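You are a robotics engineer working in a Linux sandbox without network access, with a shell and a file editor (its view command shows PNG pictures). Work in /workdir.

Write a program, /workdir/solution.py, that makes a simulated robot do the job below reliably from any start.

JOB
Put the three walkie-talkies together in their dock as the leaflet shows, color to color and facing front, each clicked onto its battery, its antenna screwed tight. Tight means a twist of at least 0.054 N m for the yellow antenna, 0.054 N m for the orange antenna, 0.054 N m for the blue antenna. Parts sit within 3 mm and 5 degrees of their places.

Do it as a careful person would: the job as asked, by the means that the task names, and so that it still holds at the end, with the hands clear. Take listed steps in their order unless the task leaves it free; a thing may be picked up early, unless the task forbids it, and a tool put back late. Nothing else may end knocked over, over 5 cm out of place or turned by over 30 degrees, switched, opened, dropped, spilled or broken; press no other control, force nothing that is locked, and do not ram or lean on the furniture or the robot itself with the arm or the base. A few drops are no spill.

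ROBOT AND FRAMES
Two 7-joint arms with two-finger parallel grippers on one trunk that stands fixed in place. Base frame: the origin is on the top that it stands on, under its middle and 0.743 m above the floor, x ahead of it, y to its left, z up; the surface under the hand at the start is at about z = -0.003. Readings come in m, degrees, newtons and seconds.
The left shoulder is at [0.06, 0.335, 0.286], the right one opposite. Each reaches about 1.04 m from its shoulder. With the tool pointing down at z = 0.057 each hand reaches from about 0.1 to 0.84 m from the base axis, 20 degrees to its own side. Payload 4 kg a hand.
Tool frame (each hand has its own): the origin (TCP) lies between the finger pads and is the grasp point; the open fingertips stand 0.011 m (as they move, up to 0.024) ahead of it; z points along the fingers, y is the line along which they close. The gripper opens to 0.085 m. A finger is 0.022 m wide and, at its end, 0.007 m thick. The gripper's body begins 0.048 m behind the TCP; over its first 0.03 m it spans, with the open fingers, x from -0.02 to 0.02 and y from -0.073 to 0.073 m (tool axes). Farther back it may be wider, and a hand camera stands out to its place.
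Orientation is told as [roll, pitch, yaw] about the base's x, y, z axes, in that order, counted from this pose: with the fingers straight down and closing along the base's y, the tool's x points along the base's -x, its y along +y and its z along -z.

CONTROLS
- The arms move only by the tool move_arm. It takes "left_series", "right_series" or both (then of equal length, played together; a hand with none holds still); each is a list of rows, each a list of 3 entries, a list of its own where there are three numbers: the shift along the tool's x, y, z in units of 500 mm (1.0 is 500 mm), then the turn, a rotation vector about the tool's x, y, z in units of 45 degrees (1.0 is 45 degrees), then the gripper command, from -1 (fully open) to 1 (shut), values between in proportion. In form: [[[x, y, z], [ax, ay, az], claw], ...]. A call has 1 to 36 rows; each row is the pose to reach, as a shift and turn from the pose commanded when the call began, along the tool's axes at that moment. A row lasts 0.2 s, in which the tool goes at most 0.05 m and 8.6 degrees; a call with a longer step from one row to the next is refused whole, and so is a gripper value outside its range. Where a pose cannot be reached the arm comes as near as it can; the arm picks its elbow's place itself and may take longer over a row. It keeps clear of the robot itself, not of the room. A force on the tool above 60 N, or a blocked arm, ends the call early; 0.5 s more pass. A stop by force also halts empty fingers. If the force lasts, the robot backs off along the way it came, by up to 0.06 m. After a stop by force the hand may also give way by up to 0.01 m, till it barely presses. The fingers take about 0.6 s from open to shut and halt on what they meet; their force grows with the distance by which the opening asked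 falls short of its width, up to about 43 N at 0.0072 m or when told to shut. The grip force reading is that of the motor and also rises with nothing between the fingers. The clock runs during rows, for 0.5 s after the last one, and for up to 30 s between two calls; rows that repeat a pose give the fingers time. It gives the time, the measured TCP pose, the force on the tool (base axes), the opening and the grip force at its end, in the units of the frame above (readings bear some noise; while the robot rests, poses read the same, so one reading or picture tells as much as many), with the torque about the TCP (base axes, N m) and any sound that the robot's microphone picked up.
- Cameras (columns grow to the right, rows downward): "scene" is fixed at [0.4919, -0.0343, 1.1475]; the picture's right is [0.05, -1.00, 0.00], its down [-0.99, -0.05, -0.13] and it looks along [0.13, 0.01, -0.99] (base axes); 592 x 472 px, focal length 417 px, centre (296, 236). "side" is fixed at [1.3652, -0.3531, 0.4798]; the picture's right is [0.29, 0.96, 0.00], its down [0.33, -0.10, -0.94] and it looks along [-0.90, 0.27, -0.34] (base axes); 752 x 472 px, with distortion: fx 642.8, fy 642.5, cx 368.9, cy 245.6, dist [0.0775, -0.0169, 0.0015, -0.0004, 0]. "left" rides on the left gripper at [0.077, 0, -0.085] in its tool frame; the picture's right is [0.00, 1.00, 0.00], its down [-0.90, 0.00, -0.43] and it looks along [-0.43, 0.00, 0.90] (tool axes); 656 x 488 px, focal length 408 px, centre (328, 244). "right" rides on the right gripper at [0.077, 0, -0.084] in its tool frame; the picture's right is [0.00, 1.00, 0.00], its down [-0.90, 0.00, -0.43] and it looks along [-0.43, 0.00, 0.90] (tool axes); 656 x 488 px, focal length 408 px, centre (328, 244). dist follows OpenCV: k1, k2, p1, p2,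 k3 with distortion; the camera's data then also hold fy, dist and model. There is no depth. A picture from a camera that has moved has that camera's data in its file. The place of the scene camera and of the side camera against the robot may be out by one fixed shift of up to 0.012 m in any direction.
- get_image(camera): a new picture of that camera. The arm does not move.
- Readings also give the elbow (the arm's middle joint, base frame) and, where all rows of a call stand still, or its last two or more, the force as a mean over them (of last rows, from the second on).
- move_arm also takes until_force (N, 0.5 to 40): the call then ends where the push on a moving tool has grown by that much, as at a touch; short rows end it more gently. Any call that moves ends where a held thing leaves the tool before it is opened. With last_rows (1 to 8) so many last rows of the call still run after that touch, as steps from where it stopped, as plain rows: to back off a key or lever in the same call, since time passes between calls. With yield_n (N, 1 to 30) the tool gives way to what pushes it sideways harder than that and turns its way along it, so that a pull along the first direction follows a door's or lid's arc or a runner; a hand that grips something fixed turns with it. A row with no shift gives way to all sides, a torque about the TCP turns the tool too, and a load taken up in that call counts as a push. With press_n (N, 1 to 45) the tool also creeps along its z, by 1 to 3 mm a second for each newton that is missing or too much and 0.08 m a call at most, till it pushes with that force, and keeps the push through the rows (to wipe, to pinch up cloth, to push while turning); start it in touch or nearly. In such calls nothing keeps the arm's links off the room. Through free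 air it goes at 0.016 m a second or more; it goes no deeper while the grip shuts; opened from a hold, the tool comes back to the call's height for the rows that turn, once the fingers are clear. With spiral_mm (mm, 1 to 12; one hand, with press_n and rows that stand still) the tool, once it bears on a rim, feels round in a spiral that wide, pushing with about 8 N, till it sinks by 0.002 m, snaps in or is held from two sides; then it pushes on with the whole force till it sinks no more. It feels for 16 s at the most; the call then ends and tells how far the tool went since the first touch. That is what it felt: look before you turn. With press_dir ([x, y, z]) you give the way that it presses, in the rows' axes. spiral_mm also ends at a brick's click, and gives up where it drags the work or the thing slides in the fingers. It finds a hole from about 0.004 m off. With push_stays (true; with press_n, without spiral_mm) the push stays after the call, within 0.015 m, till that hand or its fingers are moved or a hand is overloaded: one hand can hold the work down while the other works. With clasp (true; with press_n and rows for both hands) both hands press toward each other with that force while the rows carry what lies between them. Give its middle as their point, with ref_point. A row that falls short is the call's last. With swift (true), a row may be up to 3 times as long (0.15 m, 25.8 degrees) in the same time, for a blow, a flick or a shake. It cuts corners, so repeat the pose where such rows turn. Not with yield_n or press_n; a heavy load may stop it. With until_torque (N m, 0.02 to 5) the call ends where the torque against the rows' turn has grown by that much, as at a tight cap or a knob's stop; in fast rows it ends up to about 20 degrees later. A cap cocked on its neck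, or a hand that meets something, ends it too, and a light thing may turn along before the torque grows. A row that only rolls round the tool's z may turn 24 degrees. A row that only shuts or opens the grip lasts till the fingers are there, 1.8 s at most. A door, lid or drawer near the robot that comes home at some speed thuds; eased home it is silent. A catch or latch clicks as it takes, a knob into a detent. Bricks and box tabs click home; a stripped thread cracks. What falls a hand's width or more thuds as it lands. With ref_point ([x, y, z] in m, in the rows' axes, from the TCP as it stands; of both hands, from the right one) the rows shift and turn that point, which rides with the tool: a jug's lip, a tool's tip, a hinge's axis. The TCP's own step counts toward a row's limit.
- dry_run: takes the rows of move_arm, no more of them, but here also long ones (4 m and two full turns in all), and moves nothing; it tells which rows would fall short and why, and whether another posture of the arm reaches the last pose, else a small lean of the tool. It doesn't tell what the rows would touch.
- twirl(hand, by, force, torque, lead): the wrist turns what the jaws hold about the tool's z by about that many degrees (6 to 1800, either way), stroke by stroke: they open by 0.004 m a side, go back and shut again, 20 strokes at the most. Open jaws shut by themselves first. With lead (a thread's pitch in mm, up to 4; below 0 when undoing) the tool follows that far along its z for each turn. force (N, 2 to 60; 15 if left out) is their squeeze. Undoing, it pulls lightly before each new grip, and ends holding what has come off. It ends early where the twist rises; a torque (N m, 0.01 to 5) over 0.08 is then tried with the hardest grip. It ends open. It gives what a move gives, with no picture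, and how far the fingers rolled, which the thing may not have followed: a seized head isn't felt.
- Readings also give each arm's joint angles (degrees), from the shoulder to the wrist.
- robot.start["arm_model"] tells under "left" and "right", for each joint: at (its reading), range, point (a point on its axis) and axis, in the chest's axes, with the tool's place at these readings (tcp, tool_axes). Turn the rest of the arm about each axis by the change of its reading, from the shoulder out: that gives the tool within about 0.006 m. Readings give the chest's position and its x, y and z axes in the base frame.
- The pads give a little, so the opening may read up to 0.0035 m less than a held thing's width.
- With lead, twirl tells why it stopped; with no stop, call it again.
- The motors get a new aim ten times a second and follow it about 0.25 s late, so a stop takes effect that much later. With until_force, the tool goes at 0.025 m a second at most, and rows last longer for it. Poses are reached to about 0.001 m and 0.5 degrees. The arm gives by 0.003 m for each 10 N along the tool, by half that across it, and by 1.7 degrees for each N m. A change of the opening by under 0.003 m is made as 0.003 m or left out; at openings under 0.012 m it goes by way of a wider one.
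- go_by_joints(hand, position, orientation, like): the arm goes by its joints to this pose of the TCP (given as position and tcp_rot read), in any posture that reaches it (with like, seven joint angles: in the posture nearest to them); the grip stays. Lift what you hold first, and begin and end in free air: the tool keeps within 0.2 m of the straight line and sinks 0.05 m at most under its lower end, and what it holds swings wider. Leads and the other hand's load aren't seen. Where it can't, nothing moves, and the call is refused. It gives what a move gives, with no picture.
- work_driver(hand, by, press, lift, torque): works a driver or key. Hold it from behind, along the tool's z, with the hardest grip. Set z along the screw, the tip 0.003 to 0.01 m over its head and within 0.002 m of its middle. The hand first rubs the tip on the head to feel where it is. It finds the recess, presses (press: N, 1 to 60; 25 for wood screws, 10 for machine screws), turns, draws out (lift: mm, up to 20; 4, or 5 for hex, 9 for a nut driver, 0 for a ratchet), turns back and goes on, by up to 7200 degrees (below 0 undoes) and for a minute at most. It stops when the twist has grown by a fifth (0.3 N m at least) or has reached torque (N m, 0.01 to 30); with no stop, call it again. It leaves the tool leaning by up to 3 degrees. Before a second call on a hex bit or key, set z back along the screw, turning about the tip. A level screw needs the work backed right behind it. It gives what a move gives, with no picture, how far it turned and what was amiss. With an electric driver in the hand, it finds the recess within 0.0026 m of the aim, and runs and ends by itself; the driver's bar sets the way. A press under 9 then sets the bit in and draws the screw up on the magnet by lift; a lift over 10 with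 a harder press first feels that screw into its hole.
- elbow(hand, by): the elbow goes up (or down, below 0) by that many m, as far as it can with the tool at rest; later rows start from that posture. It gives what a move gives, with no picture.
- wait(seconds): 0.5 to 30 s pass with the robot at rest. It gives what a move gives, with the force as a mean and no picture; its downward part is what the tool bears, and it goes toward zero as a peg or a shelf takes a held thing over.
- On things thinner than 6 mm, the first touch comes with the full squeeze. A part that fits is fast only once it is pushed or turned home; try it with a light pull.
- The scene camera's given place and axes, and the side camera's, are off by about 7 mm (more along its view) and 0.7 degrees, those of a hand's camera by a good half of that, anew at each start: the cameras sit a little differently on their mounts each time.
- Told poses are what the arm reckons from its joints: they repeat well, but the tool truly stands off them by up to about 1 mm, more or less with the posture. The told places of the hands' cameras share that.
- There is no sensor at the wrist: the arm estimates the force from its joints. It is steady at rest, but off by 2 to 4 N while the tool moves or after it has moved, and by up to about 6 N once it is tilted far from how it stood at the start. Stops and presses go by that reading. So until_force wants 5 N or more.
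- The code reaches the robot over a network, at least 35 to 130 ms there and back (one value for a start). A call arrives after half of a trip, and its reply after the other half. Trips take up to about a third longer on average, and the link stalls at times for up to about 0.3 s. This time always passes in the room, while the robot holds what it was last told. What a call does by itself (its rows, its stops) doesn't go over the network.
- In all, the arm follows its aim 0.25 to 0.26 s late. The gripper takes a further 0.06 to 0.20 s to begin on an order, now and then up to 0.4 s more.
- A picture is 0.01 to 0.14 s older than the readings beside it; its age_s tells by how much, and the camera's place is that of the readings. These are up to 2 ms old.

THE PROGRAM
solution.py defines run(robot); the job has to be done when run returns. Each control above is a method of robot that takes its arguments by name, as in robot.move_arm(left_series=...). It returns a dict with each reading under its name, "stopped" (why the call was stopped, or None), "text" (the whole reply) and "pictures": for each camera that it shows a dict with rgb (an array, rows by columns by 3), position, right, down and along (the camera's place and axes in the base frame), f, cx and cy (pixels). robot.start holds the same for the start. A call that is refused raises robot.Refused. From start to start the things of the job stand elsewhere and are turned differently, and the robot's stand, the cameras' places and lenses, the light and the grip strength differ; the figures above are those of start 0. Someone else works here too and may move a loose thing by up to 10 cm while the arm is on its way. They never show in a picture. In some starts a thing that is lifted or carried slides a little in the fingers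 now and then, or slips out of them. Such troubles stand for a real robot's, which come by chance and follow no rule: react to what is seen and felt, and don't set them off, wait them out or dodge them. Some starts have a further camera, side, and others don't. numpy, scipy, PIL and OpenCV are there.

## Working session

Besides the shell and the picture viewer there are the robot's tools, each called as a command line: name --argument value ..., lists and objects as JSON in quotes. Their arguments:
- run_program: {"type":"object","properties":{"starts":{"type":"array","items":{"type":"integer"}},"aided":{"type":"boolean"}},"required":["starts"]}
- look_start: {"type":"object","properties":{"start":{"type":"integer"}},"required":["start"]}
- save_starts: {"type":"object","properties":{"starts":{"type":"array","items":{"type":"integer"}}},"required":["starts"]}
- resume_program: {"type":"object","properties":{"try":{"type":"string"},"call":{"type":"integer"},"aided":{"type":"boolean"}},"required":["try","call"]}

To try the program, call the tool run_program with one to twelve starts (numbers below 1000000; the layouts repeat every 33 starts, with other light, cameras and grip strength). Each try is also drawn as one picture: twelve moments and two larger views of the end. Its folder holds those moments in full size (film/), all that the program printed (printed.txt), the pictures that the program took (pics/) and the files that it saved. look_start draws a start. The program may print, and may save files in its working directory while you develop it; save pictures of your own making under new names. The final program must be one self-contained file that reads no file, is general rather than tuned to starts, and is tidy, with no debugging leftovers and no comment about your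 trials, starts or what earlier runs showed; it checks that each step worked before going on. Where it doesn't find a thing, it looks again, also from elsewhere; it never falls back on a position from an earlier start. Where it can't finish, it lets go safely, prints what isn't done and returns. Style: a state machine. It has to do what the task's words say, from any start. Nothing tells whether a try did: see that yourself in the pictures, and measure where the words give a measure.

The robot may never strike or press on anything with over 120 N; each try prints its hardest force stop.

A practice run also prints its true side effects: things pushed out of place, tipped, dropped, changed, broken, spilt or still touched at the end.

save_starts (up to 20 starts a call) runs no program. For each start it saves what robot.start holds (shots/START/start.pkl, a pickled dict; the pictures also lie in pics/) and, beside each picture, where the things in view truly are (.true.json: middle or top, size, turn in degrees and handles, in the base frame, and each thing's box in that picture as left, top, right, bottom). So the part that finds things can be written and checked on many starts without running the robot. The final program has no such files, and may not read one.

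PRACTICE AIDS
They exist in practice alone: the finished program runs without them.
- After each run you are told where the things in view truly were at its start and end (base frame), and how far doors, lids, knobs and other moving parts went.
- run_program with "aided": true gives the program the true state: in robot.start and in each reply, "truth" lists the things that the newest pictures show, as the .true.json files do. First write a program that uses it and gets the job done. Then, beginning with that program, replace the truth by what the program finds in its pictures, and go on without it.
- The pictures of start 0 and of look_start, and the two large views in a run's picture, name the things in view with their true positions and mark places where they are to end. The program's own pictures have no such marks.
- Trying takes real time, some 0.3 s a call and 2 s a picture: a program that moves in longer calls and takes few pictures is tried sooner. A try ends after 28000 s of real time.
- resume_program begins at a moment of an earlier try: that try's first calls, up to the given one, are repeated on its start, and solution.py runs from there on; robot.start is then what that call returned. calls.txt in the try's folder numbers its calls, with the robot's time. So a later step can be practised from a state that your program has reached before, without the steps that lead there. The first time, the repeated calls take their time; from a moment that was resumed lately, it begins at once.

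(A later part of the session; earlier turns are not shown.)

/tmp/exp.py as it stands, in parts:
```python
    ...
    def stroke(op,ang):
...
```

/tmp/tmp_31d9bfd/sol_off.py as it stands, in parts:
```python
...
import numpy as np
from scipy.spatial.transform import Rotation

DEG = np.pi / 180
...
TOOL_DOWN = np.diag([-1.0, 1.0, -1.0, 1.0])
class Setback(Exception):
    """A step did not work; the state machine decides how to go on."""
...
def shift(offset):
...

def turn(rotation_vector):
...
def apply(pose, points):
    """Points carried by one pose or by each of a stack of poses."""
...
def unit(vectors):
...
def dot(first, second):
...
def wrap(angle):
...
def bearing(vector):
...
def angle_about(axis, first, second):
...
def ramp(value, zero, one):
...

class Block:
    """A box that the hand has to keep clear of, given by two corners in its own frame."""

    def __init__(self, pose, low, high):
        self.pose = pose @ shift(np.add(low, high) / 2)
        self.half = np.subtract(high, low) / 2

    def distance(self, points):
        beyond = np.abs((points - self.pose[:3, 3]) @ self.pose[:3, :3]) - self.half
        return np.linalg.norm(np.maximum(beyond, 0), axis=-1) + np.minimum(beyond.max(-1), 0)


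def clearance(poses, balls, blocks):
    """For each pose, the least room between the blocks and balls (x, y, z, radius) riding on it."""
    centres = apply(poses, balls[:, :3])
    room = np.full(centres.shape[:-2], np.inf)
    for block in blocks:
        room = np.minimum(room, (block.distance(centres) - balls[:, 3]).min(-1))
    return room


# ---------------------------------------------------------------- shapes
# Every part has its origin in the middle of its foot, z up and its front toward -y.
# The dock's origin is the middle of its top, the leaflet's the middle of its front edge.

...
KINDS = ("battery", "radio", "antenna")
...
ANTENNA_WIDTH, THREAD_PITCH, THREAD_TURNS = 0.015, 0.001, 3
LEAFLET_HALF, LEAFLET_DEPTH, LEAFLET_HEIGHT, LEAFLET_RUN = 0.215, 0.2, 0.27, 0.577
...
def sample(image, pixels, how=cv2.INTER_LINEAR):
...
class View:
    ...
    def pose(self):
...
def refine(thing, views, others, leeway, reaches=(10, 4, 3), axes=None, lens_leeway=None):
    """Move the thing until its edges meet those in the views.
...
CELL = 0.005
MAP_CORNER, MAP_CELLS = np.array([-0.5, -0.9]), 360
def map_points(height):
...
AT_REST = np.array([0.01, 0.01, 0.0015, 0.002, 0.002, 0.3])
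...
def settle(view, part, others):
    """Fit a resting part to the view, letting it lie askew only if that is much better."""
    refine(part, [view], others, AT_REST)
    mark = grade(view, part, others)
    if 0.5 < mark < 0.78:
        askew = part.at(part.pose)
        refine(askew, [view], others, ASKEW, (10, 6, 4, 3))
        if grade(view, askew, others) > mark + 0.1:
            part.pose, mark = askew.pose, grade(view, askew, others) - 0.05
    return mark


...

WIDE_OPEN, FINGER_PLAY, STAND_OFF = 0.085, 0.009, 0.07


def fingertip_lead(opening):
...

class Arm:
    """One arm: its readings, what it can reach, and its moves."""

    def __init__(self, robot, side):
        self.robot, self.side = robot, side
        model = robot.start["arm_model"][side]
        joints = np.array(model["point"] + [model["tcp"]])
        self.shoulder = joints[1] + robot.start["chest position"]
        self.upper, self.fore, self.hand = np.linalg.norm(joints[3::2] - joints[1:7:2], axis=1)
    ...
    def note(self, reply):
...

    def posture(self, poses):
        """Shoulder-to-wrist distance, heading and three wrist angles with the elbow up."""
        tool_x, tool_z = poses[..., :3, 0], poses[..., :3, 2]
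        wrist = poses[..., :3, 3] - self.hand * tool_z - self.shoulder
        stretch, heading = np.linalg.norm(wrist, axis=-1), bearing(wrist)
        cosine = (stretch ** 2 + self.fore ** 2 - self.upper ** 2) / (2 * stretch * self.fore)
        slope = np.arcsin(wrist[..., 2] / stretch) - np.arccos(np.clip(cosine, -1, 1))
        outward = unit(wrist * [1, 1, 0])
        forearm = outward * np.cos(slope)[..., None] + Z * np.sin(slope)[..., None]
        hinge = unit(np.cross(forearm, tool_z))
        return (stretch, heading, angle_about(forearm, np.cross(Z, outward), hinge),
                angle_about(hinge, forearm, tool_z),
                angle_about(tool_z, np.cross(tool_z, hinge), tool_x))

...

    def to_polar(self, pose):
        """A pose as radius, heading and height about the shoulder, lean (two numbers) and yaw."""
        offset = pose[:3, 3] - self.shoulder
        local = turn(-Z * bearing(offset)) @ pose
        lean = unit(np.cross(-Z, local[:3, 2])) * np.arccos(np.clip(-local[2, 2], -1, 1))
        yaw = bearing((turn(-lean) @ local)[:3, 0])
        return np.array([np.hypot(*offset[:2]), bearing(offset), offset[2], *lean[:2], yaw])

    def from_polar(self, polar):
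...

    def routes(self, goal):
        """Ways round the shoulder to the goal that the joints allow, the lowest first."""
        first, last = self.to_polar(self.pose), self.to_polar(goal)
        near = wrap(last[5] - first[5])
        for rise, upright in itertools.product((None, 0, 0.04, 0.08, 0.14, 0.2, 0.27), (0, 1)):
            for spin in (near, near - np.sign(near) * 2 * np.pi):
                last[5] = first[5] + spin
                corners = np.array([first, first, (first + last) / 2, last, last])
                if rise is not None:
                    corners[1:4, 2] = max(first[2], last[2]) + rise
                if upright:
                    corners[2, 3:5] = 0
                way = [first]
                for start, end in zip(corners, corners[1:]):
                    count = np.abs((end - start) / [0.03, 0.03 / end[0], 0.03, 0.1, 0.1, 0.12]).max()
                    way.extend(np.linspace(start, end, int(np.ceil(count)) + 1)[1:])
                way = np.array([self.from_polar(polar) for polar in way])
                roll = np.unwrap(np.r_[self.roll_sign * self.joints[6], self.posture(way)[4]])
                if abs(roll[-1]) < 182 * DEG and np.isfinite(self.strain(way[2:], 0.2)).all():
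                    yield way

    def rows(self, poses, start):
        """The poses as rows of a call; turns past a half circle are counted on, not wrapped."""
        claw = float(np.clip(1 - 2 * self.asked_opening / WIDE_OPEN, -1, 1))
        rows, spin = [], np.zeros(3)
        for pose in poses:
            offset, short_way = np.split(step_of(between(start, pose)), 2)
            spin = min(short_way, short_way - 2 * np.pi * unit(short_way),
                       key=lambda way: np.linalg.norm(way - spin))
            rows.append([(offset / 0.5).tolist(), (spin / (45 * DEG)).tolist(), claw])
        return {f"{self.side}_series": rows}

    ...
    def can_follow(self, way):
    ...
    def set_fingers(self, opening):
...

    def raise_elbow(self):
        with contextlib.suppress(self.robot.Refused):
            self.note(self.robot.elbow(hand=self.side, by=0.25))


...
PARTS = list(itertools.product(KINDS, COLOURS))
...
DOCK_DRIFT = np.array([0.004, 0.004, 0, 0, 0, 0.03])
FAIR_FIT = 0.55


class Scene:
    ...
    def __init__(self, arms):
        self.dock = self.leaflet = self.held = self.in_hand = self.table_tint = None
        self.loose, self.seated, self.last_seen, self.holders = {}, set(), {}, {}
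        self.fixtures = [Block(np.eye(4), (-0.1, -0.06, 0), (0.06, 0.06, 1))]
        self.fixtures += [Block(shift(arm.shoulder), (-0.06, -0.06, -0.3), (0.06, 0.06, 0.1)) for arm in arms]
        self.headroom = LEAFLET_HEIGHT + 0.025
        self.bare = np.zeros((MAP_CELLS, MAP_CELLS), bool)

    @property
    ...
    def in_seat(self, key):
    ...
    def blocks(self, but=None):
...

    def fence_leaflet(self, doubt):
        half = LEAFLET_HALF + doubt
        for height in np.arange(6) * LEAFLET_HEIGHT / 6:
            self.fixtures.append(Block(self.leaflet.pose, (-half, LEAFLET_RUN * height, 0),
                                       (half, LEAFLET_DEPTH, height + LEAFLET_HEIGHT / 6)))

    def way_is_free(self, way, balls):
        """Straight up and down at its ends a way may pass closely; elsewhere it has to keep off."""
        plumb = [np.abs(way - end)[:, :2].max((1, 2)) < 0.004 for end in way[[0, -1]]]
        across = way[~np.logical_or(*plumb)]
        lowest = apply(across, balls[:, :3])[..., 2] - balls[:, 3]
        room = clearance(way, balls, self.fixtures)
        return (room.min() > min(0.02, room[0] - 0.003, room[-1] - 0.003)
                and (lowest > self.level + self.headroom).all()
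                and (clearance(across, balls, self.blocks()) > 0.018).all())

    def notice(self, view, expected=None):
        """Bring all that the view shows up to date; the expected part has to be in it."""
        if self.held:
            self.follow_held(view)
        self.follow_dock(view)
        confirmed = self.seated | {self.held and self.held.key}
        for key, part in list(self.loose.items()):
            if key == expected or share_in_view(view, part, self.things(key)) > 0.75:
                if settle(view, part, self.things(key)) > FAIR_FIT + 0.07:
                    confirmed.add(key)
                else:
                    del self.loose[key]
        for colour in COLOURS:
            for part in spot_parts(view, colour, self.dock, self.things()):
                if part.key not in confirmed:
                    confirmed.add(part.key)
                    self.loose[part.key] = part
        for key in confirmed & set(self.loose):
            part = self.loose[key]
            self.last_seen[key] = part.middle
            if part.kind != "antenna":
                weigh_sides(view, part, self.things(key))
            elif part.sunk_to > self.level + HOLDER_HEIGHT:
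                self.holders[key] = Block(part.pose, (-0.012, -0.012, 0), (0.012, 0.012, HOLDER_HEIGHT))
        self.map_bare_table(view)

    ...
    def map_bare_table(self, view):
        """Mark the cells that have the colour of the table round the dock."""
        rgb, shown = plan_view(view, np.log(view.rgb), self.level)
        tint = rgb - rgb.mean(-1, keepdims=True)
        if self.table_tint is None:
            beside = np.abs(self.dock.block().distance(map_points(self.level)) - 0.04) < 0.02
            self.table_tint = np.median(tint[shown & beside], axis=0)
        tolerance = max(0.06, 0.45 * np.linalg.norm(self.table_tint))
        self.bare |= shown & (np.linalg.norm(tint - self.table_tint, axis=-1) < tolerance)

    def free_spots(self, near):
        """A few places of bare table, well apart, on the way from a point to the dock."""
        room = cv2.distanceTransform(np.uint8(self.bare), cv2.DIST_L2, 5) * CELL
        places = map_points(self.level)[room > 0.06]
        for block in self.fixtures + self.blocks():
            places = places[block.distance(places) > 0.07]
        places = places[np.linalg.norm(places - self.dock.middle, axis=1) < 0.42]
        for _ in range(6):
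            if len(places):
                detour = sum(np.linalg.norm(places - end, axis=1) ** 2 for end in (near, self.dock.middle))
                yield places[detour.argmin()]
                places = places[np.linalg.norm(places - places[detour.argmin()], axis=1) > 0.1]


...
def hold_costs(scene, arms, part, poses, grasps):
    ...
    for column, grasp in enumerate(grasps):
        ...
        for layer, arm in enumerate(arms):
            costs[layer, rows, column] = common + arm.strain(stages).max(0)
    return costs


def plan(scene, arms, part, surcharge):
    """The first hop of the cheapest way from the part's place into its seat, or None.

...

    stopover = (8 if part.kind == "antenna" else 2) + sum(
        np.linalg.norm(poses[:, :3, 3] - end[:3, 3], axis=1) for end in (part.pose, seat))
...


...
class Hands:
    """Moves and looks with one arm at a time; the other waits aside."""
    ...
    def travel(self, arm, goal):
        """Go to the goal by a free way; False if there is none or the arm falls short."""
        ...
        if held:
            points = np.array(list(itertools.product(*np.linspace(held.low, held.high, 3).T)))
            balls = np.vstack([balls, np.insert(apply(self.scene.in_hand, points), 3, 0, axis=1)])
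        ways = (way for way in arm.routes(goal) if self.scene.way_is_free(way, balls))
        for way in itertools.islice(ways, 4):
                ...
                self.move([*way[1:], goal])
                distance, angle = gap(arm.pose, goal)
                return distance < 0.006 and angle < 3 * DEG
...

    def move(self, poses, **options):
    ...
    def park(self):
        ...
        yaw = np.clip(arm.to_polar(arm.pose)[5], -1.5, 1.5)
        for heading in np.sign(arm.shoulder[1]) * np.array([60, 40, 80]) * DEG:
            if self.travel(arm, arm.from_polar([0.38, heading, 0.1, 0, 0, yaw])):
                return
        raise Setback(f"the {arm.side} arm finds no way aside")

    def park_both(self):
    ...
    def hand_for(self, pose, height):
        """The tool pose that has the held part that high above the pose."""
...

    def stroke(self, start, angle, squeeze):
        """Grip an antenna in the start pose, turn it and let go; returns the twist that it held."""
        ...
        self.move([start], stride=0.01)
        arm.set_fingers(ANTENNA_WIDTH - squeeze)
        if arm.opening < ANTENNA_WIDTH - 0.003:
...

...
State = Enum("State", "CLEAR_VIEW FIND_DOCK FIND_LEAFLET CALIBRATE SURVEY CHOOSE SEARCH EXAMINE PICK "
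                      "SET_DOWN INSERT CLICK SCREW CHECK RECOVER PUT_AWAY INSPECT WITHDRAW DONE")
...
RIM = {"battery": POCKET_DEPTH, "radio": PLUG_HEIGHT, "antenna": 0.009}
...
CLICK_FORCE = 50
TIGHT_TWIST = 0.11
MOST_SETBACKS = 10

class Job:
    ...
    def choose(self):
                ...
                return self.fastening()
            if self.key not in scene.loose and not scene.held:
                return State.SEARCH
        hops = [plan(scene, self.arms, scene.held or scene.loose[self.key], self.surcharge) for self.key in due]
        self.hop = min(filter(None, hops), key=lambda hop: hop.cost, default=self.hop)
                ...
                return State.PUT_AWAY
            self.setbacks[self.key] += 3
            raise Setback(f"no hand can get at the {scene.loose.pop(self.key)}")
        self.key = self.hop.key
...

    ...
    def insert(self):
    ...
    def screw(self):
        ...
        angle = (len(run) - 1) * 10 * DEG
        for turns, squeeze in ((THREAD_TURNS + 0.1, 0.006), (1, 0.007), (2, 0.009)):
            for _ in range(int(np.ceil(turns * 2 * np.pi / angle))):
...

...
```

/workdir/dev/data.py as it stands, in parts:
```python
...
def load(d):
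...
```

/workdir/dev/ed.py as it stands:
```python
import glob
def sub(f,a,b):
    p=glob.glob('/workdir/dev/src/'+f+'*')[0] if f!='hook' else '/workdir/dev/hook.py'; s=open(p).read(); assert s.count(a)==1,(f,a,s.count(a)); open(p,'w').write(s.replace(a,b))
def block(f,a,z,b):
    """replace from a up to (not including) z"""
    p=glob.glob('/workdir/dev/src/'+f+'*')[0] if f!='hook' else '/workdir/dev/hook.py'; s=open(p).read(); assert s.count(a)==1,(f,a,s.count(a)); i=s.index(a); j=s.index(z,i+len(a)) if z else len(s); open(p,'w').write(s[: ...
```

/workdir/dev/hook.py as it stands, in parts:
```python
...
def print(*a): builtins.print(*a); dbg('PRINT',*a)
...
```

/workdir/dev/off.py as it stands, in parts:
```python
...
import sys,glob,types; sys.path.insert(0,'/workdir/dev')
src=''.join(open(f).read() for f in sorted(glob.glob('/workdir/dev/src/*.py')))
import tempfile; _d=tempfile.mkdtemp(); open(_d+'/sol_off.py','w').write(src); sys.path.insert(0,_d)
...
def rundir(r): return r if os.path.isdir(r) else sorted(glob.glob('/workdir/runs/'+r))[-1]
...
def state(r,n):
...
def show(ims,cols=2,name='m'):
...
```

```bash
cd /workdir
dev/py - <<'EOF'
from ed import *
block('00','class Block:','','''class Block:
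    """A box that the hand has to keep clear of, given by two corners in its own frame."""

    def __init__(self, pose, low, high):
        self.pose = pose @ shift(np.add(low, high) / 2)
        self.half = np.subtract(high, low) / 2
        self.top = self.pose[2, 3] + np.abs(self.pose[2, :3]) @ self.half

    def distance(self, points):
        beyond = np.abs((points - self.pose[:3, 3]) @ self.pose[:3, :3]) - self.half
        return np.linalg.norm(np.maximum(beyond, 0), axis=-1) + np.minimum(beyond.max(-1), 0)

    def distance_in_plan(self, points):
        return np.maximum(self.distance(points * [1, 1, 0] + Z * self.pose[2, 3]), 0)


def clearance(poses, balls, blocks):
    """For each pose, the least room between the blocks and balls (x, y, z, radius) riding on it."""
    centres = apply(poses, balls[:, :3])
    room = np.full(centres.shape[:-2], np.inf)
    for block in blocks:
        room = np.minimum(room, (block.distance(centres) - balls[:, 3]).min(-1))
    return room
''')
sub('40','WIDE_OPEN, FINGER_PLAY, STAND_OFF = 0.085, 0.009, 0.07\n','''WIDE_OPEN, FINGER_PLAY, STAND_OFF = 0.085, 0.009, 0.07
FOREARM_BALLS = np.array([(0, 0, -back, 0.06) for back in (0.08, 0.16, 0.24, 0.32)])
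''')
block('40','    def posture(self','    def to_polar','''    def forearm(self, poses):
        """For tool poses, the frame at the wrist with z along the forearm and y along the elbow's axis."""
        wrist = poses[..., :3, 3] - self.hand * poses[..., :3, 2] - self.shoulder
        stretch, outward = np.linalg.norm(wrist, axis=-1, keepdims=True), unit(wrist * [1, 1, 0])
        cosine = (stretch ** 2 + self.fore ** 2 - self.upper ** 2) / (2 * stretch * self.fore)
        slope = np.arcsin(wrist[..., 2:] / stretch) - np.arccos(np.clip(cosine, -1, 1))
        along, axis = outward * np.cos(slope) + Z * np.sin(slope), np.cross(Z, outward)
        frames = poses.copy()
        frames[..., :3, :] = np.stack([np.cross(axis, along), axis, along, wrist + self.shoulder], -1)
        return frames

    def posture(self, poses):
        """Shoulder-to-wrist distance, heading and three wrist angles with the elbow up."""
        _, axis, along, wrist = np.moveaxis(self.forearm(poses)[..., :3, :], -1, 0)
        tool_x, tool_z, reach = poses[..., :3, 0], poses[..., :3, 2], wrist - self.shoulder
        hinge = unit(np.cross(along, tool_z))
        return Posture(np.linalg.norm(reach, axis=-1), bearing(reach), angle_about(along, axis, hinge),
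                       angle_about(hinge, along, tool_z), angle_about(tool_z, np.cross(tool_z, hinge), tool_x))

    def loads(self, poses):
        """How near each pose comes to each of the arm's limits: 1 at the limit, 0 or less at ease."""
        stretch, heading, swing, bend, roll = self.posture(poses)
        return np.stack([(stretch - self.upper - self.fore + 0.06) / 0.048, (0.31 - stretch) / 0.052,
                         (np.abs(heading) - 130 * DEG) / (40 * DEG), (np.abs(swing) - 60 * DEG) / (55 * DEG),
                         (bend - 98 * DEG) / (15 * DEG), (32 * DEG - bend) / (20 * DEG),
                         (np.abs(roll) - 150 * DEG) / (22 * DEG)], -1)

    def strain(self, poses):
        """How awkward each pose is: 0 at ease, infinite out of reach."""
        loads, roll = np.maximum(self.loads(poses), 0), np.abs(self.posture(poses).roll)
        return np.where(loads.max(-1) > 1, np.inf, dot(loads, loads) + 0.6 * ramp(roll, np.pi / 2, np.pi) ** 2)

    def allows(self, way):
        """Whether the joints allow the way; the wrist can't roll on past the half circle."""
        roll = np.unwrap(np.r_[self.roll_sign * self.joints[6], self.posture(way).roll])
        loads = self.loads(way)[:, :-1]
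        return abs(roll[-1]) < 182 * DEG and (loads < np.maximum(loads[0], 1) + 0.2).all()

''')
sub('40','class Arm:','Posture = namedtuple("Posture", "stretch heading swing bend roll")\n\n\nclass Arm:')
block('40','    def routes(self','    def rows(','''    def tracks(self, goal):
        """Ways round the shoulder to the goal, some bowed aside, with no regard to what is in them."""
        first, last = self.to_polar(self.pose), self.to_polar(goal)
        near, ahead = wrap(last[5] - first[5]), turn(Z * bearing(goal[:3, 3] - self.pose[:3, 3]))[:3, :2]
        leaning = np.abs([first[3:5], last[3:5]]).max() > 20 * DEG
        for spin, righting in itertools.product((near, near - np.sign(near) * 2 * np.pi), range(1 + leaning)):
            last[5] = first[5] + spin
            count = np.abs((last - first) / [0.025, 0.025 / last[0], 0.04, 0.1, 0.1, 0.13]).max()
            polar = np.linspace(first, last, int(count) + 3)
            bow = np.sin(np.linspace(0, np.pi, len(polar)))[:, None]
            polar[:, 3:5] *= 1 - righting * bow
            direct = np.array([self.from_polar(point) for point in polar])
            if abs(np.unwrap(np.r_[self.roll_sign * self.joints[6], self.posture(direct).roll])[-1]) < 182 * DEG:
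                for offset in BOWS:
                    track = direct.copy()
                    track[:, :3, 3] += bow * (ahead @ offset)
                    yield track

''')
block('40','    def allows(self','    def to_polar','''    def allows(self, way):
        """Whether the way keeps about within the limits, the wrist's roll apart."""
        loads = self.loads(way)[:, :-1]
        return (loads < np.maximum(loads[0], 1) + 0.2).all()

''')
sub('40','FOREARM_BALLS =','BOWS = [(0.08, 0), (-0.08, 0)] + [(0, aside) for aside in (0, 0.05, -0.05, 0.1, -0.1, 0.17, -0.17, 0.26, -0.26)]\nFOREARM_BALLS =')
sub('40','    def raise_elbow(self):','''    def unwind(self):
        """Turn a shoulder that stands back to front; the tool has to be high in free air."""
        like = np.r_[wrap(self.joints[:3] * [1, -1, 1] + [np.pi, 0, np.pi]), self.joints[3:]]
        angles = Rotation.from_matrix((self.pose @ TOOL_DOWN)[:3, :3]).as_euler("xyz", degrees=True)
        with contextlib.suppress(self.robot.Refused):
            self.note(self.robot.go_by_joints(hand=self.side, position=self.pose[:3, 3].tolist(),
                                              orientation=angles.tolist(), like=(like / DEG).tolist()))

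    def raise_elbow(self):''')
block('50','    def way_is_free','    def notice','''    def lifted(self, track, balls):
        """The track, raised so that the balls pass over all things; its ends go straight up and down."""
        way = track.copy()
        if self.held:
            way[:, 2, 3] = track[[0, -1], 2, 3].min()
        centres, radii = apply(way, balls[:, :3]), balls[:, 3]
        from_ends = np.minimum(*(np.linalg.norm((centres - end)[..., :2], axis=-1) for end in centres[[0, -1]]))
        berth = radii + np.minimum(0.6 * from_ends, BERTH)
        lowest = np.full(berth.shape, self.level + (CARRY_HEIGHT if self.held else self.headroom))
        for block in self.fixtures + self.blocks():
            lowest = np.maximum(lowest, np.where(block.distance_in_plan(centres) < berth, block.top + BERTH, -1))
        heights = way[:, 2, 3] + np.maximum(lowest + radii - centres[..., 2], 0).max(1)
        heights = maximum_filter1d(heights, 3)
        heights[[0, -1]] = np.maximum(heights, track[:, 2, 3])[[0, -1]]
        way[:, 2, 3] = np.minimum(np.maximum.accumulate(heights), np.maximum.accumulate(heights[::-1])[::-1])
        return np.concatenate([track[:1], way, track[-1:]])

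    def cost_of(self, way):
        """Its length; with a part in the hand, weighted by how far and where that could fall."""
        places, weights = way[:, :3, 3], 1
        if self.held:
            weights = (places[1:, 2] - self.level) ** 2 * (1 + 2 * self.brink(places[1:]))
        return np.sum(weights * np.linalg.norm(np.diff(places, axis=0), axis=1))

''')
sub('50','FAIR_FIT = 0.55','FAIR_FIT = 0.55\nCARRY_HEIGHT, BERTH = 0.034, 0.018')
sub('50','''        self.bare = np.zeros((MAP_CELLS, MAP_CELLS), bool)
''','''        self.bare, self.inland = np.zeros((MAP_CELLS, MAP_CELLS), bool), None
''')
sub('50','''axis=-1) < tolerance)
''','''axis=-1) < tolerance)
        top = cv2.morphologyEx(np.uint8(self.bare), cv2.MORPH_OPEN, np.ones((9, 9), np.uint8))
        top[self.dock.block().distance_in_plan(map_points(0)) == 0] = 1
        cv2.fillConvexPoly(top, cv2.convexHull(cv2.findNonZero(top)), 1)
        self.inland = cv2.distanceTransform(top, cv2.DIST_L2, 5) * CELL

    def brink(self, places):
        """From 0 for places well inside the table that has been seen, to 1 at its edge."""
        cells = (places[None, :, 1::-1] - MAP_CORNER[::-1]) / CELL
        return ramp(sample(self.inland, cells)[0], 0.2, 0.03)
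''')
sub('50','''"""Mark the cells that have the colour of the table round the dock."""''','''"""Mark the cells that have the table's colour, and how far inside its outline each cell lies."""''')
sub('50','''for end in (near, self.dock.middle))
''','''for end in (near, self.dock.middle))
                detour += 0.06 * self.brink(places)
''')
sub('00','from scipy.spatial','from scipy.ndimage import maximum_filter1d\nfrom scipy.spatial')
sub('60','''            costs[layer, rows, column] = common + arm.strain(stages).max(0)
''','''            free = clearance(arm.forearm(tools), FOREARM_BALLS, scene.fence) > 0.01
            costs[layer, rows[free], column] = (common + arm.strain(stages).max(0))[free]
''')
sub('60','''    stopover = (8 if part.kind == "antenna" else 2) + sum(''','''    stopover = (8 if part.kind == "antenna" else 2) + scene.brink(poses[:, :3, 3]) + 2 * sum(''')
block('50','    def fence_leaflet','    def lifted','''    def fence_leaflet(self, doubt):
        half, step = LEAFLET_HALF + doubt, LEAFLET_HEIGHT / 6
        self.fence = [Block(self.leaflet.pose, (-half, LEAFLET_RUN * height, 0), (half, LEAFLET_DEPTH, height + step))
                      for height in step * np.arange(6)]
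        self.fixtures += self.fence

''')
sub('50','''        self.headroom = LEAFLET_HEIGHT + 0.025''','''        self.fence, self.headroom = [], LEAFLET_HEIGHT + 0.025''')
block('70','        ways = (way for way in arm.routes','                distance, angle','''        ways = [self.scene.lifted(track, balls) for track in arm.tracks(goal)]
        ways = [way for way in ways if arm.allows(way)
                and clearance(arm.forearm(way), FOREARM_BALLS, self.scene.fence).min() > 0]
        for way in sorted(ways, key=self.scene.cost_of)[:5]:
            if arm.can_follow(way):
                self.move([pose for before, pose in zip(way, way[1:-1]) if not np.allclose(before, pose)] + [goal])
''')
sub('70','''            points = np.array(list(itertools.product(*np.linspace(held.low, held.high, 3).T)))
            balls = np.vstack([balls, np.insert(apply(self.scene.in_hand, points), 3, 0, axis=1)])''','''            points = np.array(list(itertools.product(*np.linspace(held.low, held.high, 4).T)))
            balls = np.vstack([balls, np.insert(apply(self.scene.in_hand, points), 3, 0.001, axis=1)])''')
sub('70','''        for heading in np.sign(arm.shoulder[1]) * np.array([60, 40, 80]) * DEG:
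            if self.travel(arm, arm.from_polar([0.38, heading, 0.1, 0, 0, yaw])):
                return
''','''        if abs(arm.joints[0]) > 100 * DEG > abs(arm.posture(arm.pose).heading) + 30 * DEG:
            if self.travel(arm, arm.from_polar([0.38, arm.to_polar(arm.pose)[1], 0.12, 0, 0, yaw])):
                arm.unwind()
        for heading in np.sign(arm.shoulder[1]) * np.array([60, 40, 80]) * DEG:
            if self.travel(arm, arm.from_polar([0.38, heading, 0.1, 0, 0, yaw])):
                return
''')
import re,glob
for p in glob.glob('/workdir/dev/src/*.py'):
    s=open(p).read(); s2=re.sub(r'(posture\([^()]*\))\[4\]',r'\1.roll',s); open(p,'w').write(s2)
sub('30','''    refine(part, [view], others, AT_REST)
''','''    spinning = part.kind == "antenna" and part.pose[2, 2] > 0.9
    refine(part, [view], others, AT_REST * [1, 1, 1, 1, 1, not spinning])
''')
block('80','        for turns, squeeze in ((THREAD','        self.setbacks[self.key] += 3\n        raise Setback(f"the {antenna} does not get','''        for turns, opening, least in SCREWING_ROUNDS:
            for _ in range(int(np.ceil(turns * 2 * np.pi / angle))):
                hands.stroke(start, angle, opening)
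            twist = np.mean([hands.stroke(start, min(angle, trial * DEG), opening) for trial in (52, 43, 34, 25)])
            if twist > least:
                print(f"The {antenna} holds a twist of {twist:.2f} N m.")
                return State.CHECK
''')
sub('80','TIGHT_TWIST = 0.11\n','''# Turns, opening asked, and the twist (N m) to be read after them. The fingers slip on a tight antenna.
SCREWING_ROUNDS = ((THREAD_TURNS + 0.1, 0.009, 0.11), (0.7, 0.009, 0.1), (1.5, 0.0, 0.085))
''')
sub('70','def stroke(self, start, angle, squeeze):','def stroke(self, start, angle, opening):')
sub('70','arm.set_fingers(ANTENNA_WIDTH - squeeze)','arm.set_fingers(opening)')
sub('80','''            if self.key not in scene.loose and not scene.held:
                return State.SEARCH
''','''        for self.key in [] if scene.held else PARTS:
            if self.key not in {*scene.loose, *scene.seated, *self.abandoned}:
                return State.SEARCH
''')
EOF
cat >> dev/off.py <<'EOF'
def with_inland(s):
    top = cv2.morphologyEx(np.uint8(s.bare), cv2.MORPH_OPEN, np.ones((9, 9), np.uint8)); cv2.fillConvexPoly(top, cv2.convexHull(cv2.findNonZero(top)), 1)
    s.inland = cv2.distanceTransform(top, cv2.DIST_L2, 5) * CELL; s.fence=s.fixtures[3:]; return s
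def states_in(r): return [int(os.path.basename(f)[5:-4]) for f in sorted(glob.glob(rundir(r)+'/state*.pkl'))]
def fake_hands(s,arms):
    """Hands whose arms just go where they are told; h.ways collects the ways"""
    h=Hands.__new__(Hands); h.arms,h.arm,h.scene,h.ways=arms,arms[0],s,[]
    for a in arms:
        def follow(c,a=a,**k):
            h.ways.append(np.array([a.pose,*c])); a.pose=c[-1]; p=a.posture(a.pose); a.joints=np.array([p.heading,0,0,0,0,0,a.roll_sign*p.roll]); return True
        a.follow=follow; a.can_follow=lambda w:True; a.raise_elbow=a.unwind=lambda:None
    return h
EOF
cat > /tmp/a.py <<'EOF'
from off import *
import time
for i in range(33):
    R=types.SimpleNamespace(start=pickle.load(open('/workdir/shots/%d/start.pkl'%i,'rb'))); h0=Hands(R); h=fake_hands(h0.scene,h0.arms)
    try: h.park_both()
    except Setback as e: print(i,e)
ims=[];tt=[]
for st in (0,2,3,4,5,7,8,9):
    r=rundir('016_start%d'%st); im=None; out=[]; seen=set()
    for n in states_in(r):
        s,arms=state(r,n); with_inland(s); h=fake_hands(s,arms); h.arm=min(arms,key=lambda a:a.pose[2,3])
        if im is None:
            im=np.dstack([s.bare*200]*3).astype(np.uint8); P=map_points(0)
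            for b in s.fixtures: im[b.distance_in_plan(P)==0]=(255,150,150)
            for b in s.blocks(): im[b.distance_in_plan(P)==0]=(150,150,255)
            im=cv2.resize(im,None,fx=2,fy=2)
        if s.held or not s.loose or len(s.seated) in seen: continue
        seen.add(len(s.seated))
        kind=[k for k in KINDS if any(q[0]==k for q in s.loose)][0]
        hop=min(filter(None,[plan(s,arms,p,lambda a,g:0.5*(a is not h.arm)) for p in s.loose.values() if p.kind==kind]),key=lambda x:x.cost)
        p=s.loose[hop.key]; a=hop.arm; t=time.time()
        ok=h.travel(a,p.pose@hop.grasp.pose@shift(-Z*.07)); tt.append(time.time()-t)
        a.pose=shift(Z*.024)@p.pose@hop.grasp.pose; s.held=s.loose.pop(hop.key); s.in_hand=np.linalg.inv(hop.grasp.pose); a.opening=a.asked_opening=hop.grasp.width
        goal=h.hand_for(hop.stop,.025) if hop.stop is not None else h.hand_for(s.in_seat(hop.key).pose,RIM[kind]+.051)
        ok2=h.travel(a,goal); w=h.ways[-1]
        out.append('%s%s%d%d z%.0f'%(kind[0],a.side[0],ok,ok2,w[:,2,3].max()*100))
        px=((w[:,1::-1,3]-MAP_CORNER[::-1])/CELL*2).astype(int)
        for i in range(len(px)-1): c=float(np.clip(w[i,2,3]/.26,0,1)); cv2.line(im,tuple(px[i].tolist()),tuple(px[i+1].tolist()),(255*c,160*(1-c),0),2)
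    print(st,*out); ims.append(im[::-1,::-1][130:560,60:600])
show(ims,4); print(np.mean(tt),max(tt))
EOF
dev/py /tmp/a.py
```

```text
0 bl11 z15 br11 z15 br11 z15 rr11 z21 rr11 z8 rl11 z20 rr11 z11 rr11 z11
2 bl11 z15 bl11 z14 bl11 z14 rl11 z21 rl11 z21 rl11 z11 al11 z25 ar11 z25 ar10 z27
3 br11 z15 br11 z15 br11 z15 rr11 z21 rl11 z11 rr11 z6 ar11 z25 ar11 z25
4 br11 z14 br11 z14 br11 z15 rr11 z21 rr11 z21 rr11 z26 ar11 z25 ar11 z25 ar11 z25
5 br11 z15 br11 z15 br11 z16 rr11 z21 rr11 z21 rr11 z21 ar11 z25 ar11 z25 ar11 z25
7 bl11 z14 bl11 z14 bl11 z15 rl11 z21 rl11 z21 rl11 z21 al11 z25 ar11 z25 ar10 z27
8 bl11 z15 bl11 z15 bl11 z15 rl11 z21 rl11 z21 rl11 z26 al11 z25 al11 z25 ar11 z25
9 br11 z15 br11 z15 br11 z15 rr11 z21 rr11 z8 rr11 z6 ar11 z25 ar11 z25 ar11 z25
0.02979673317500523 0.10973811149597168
```

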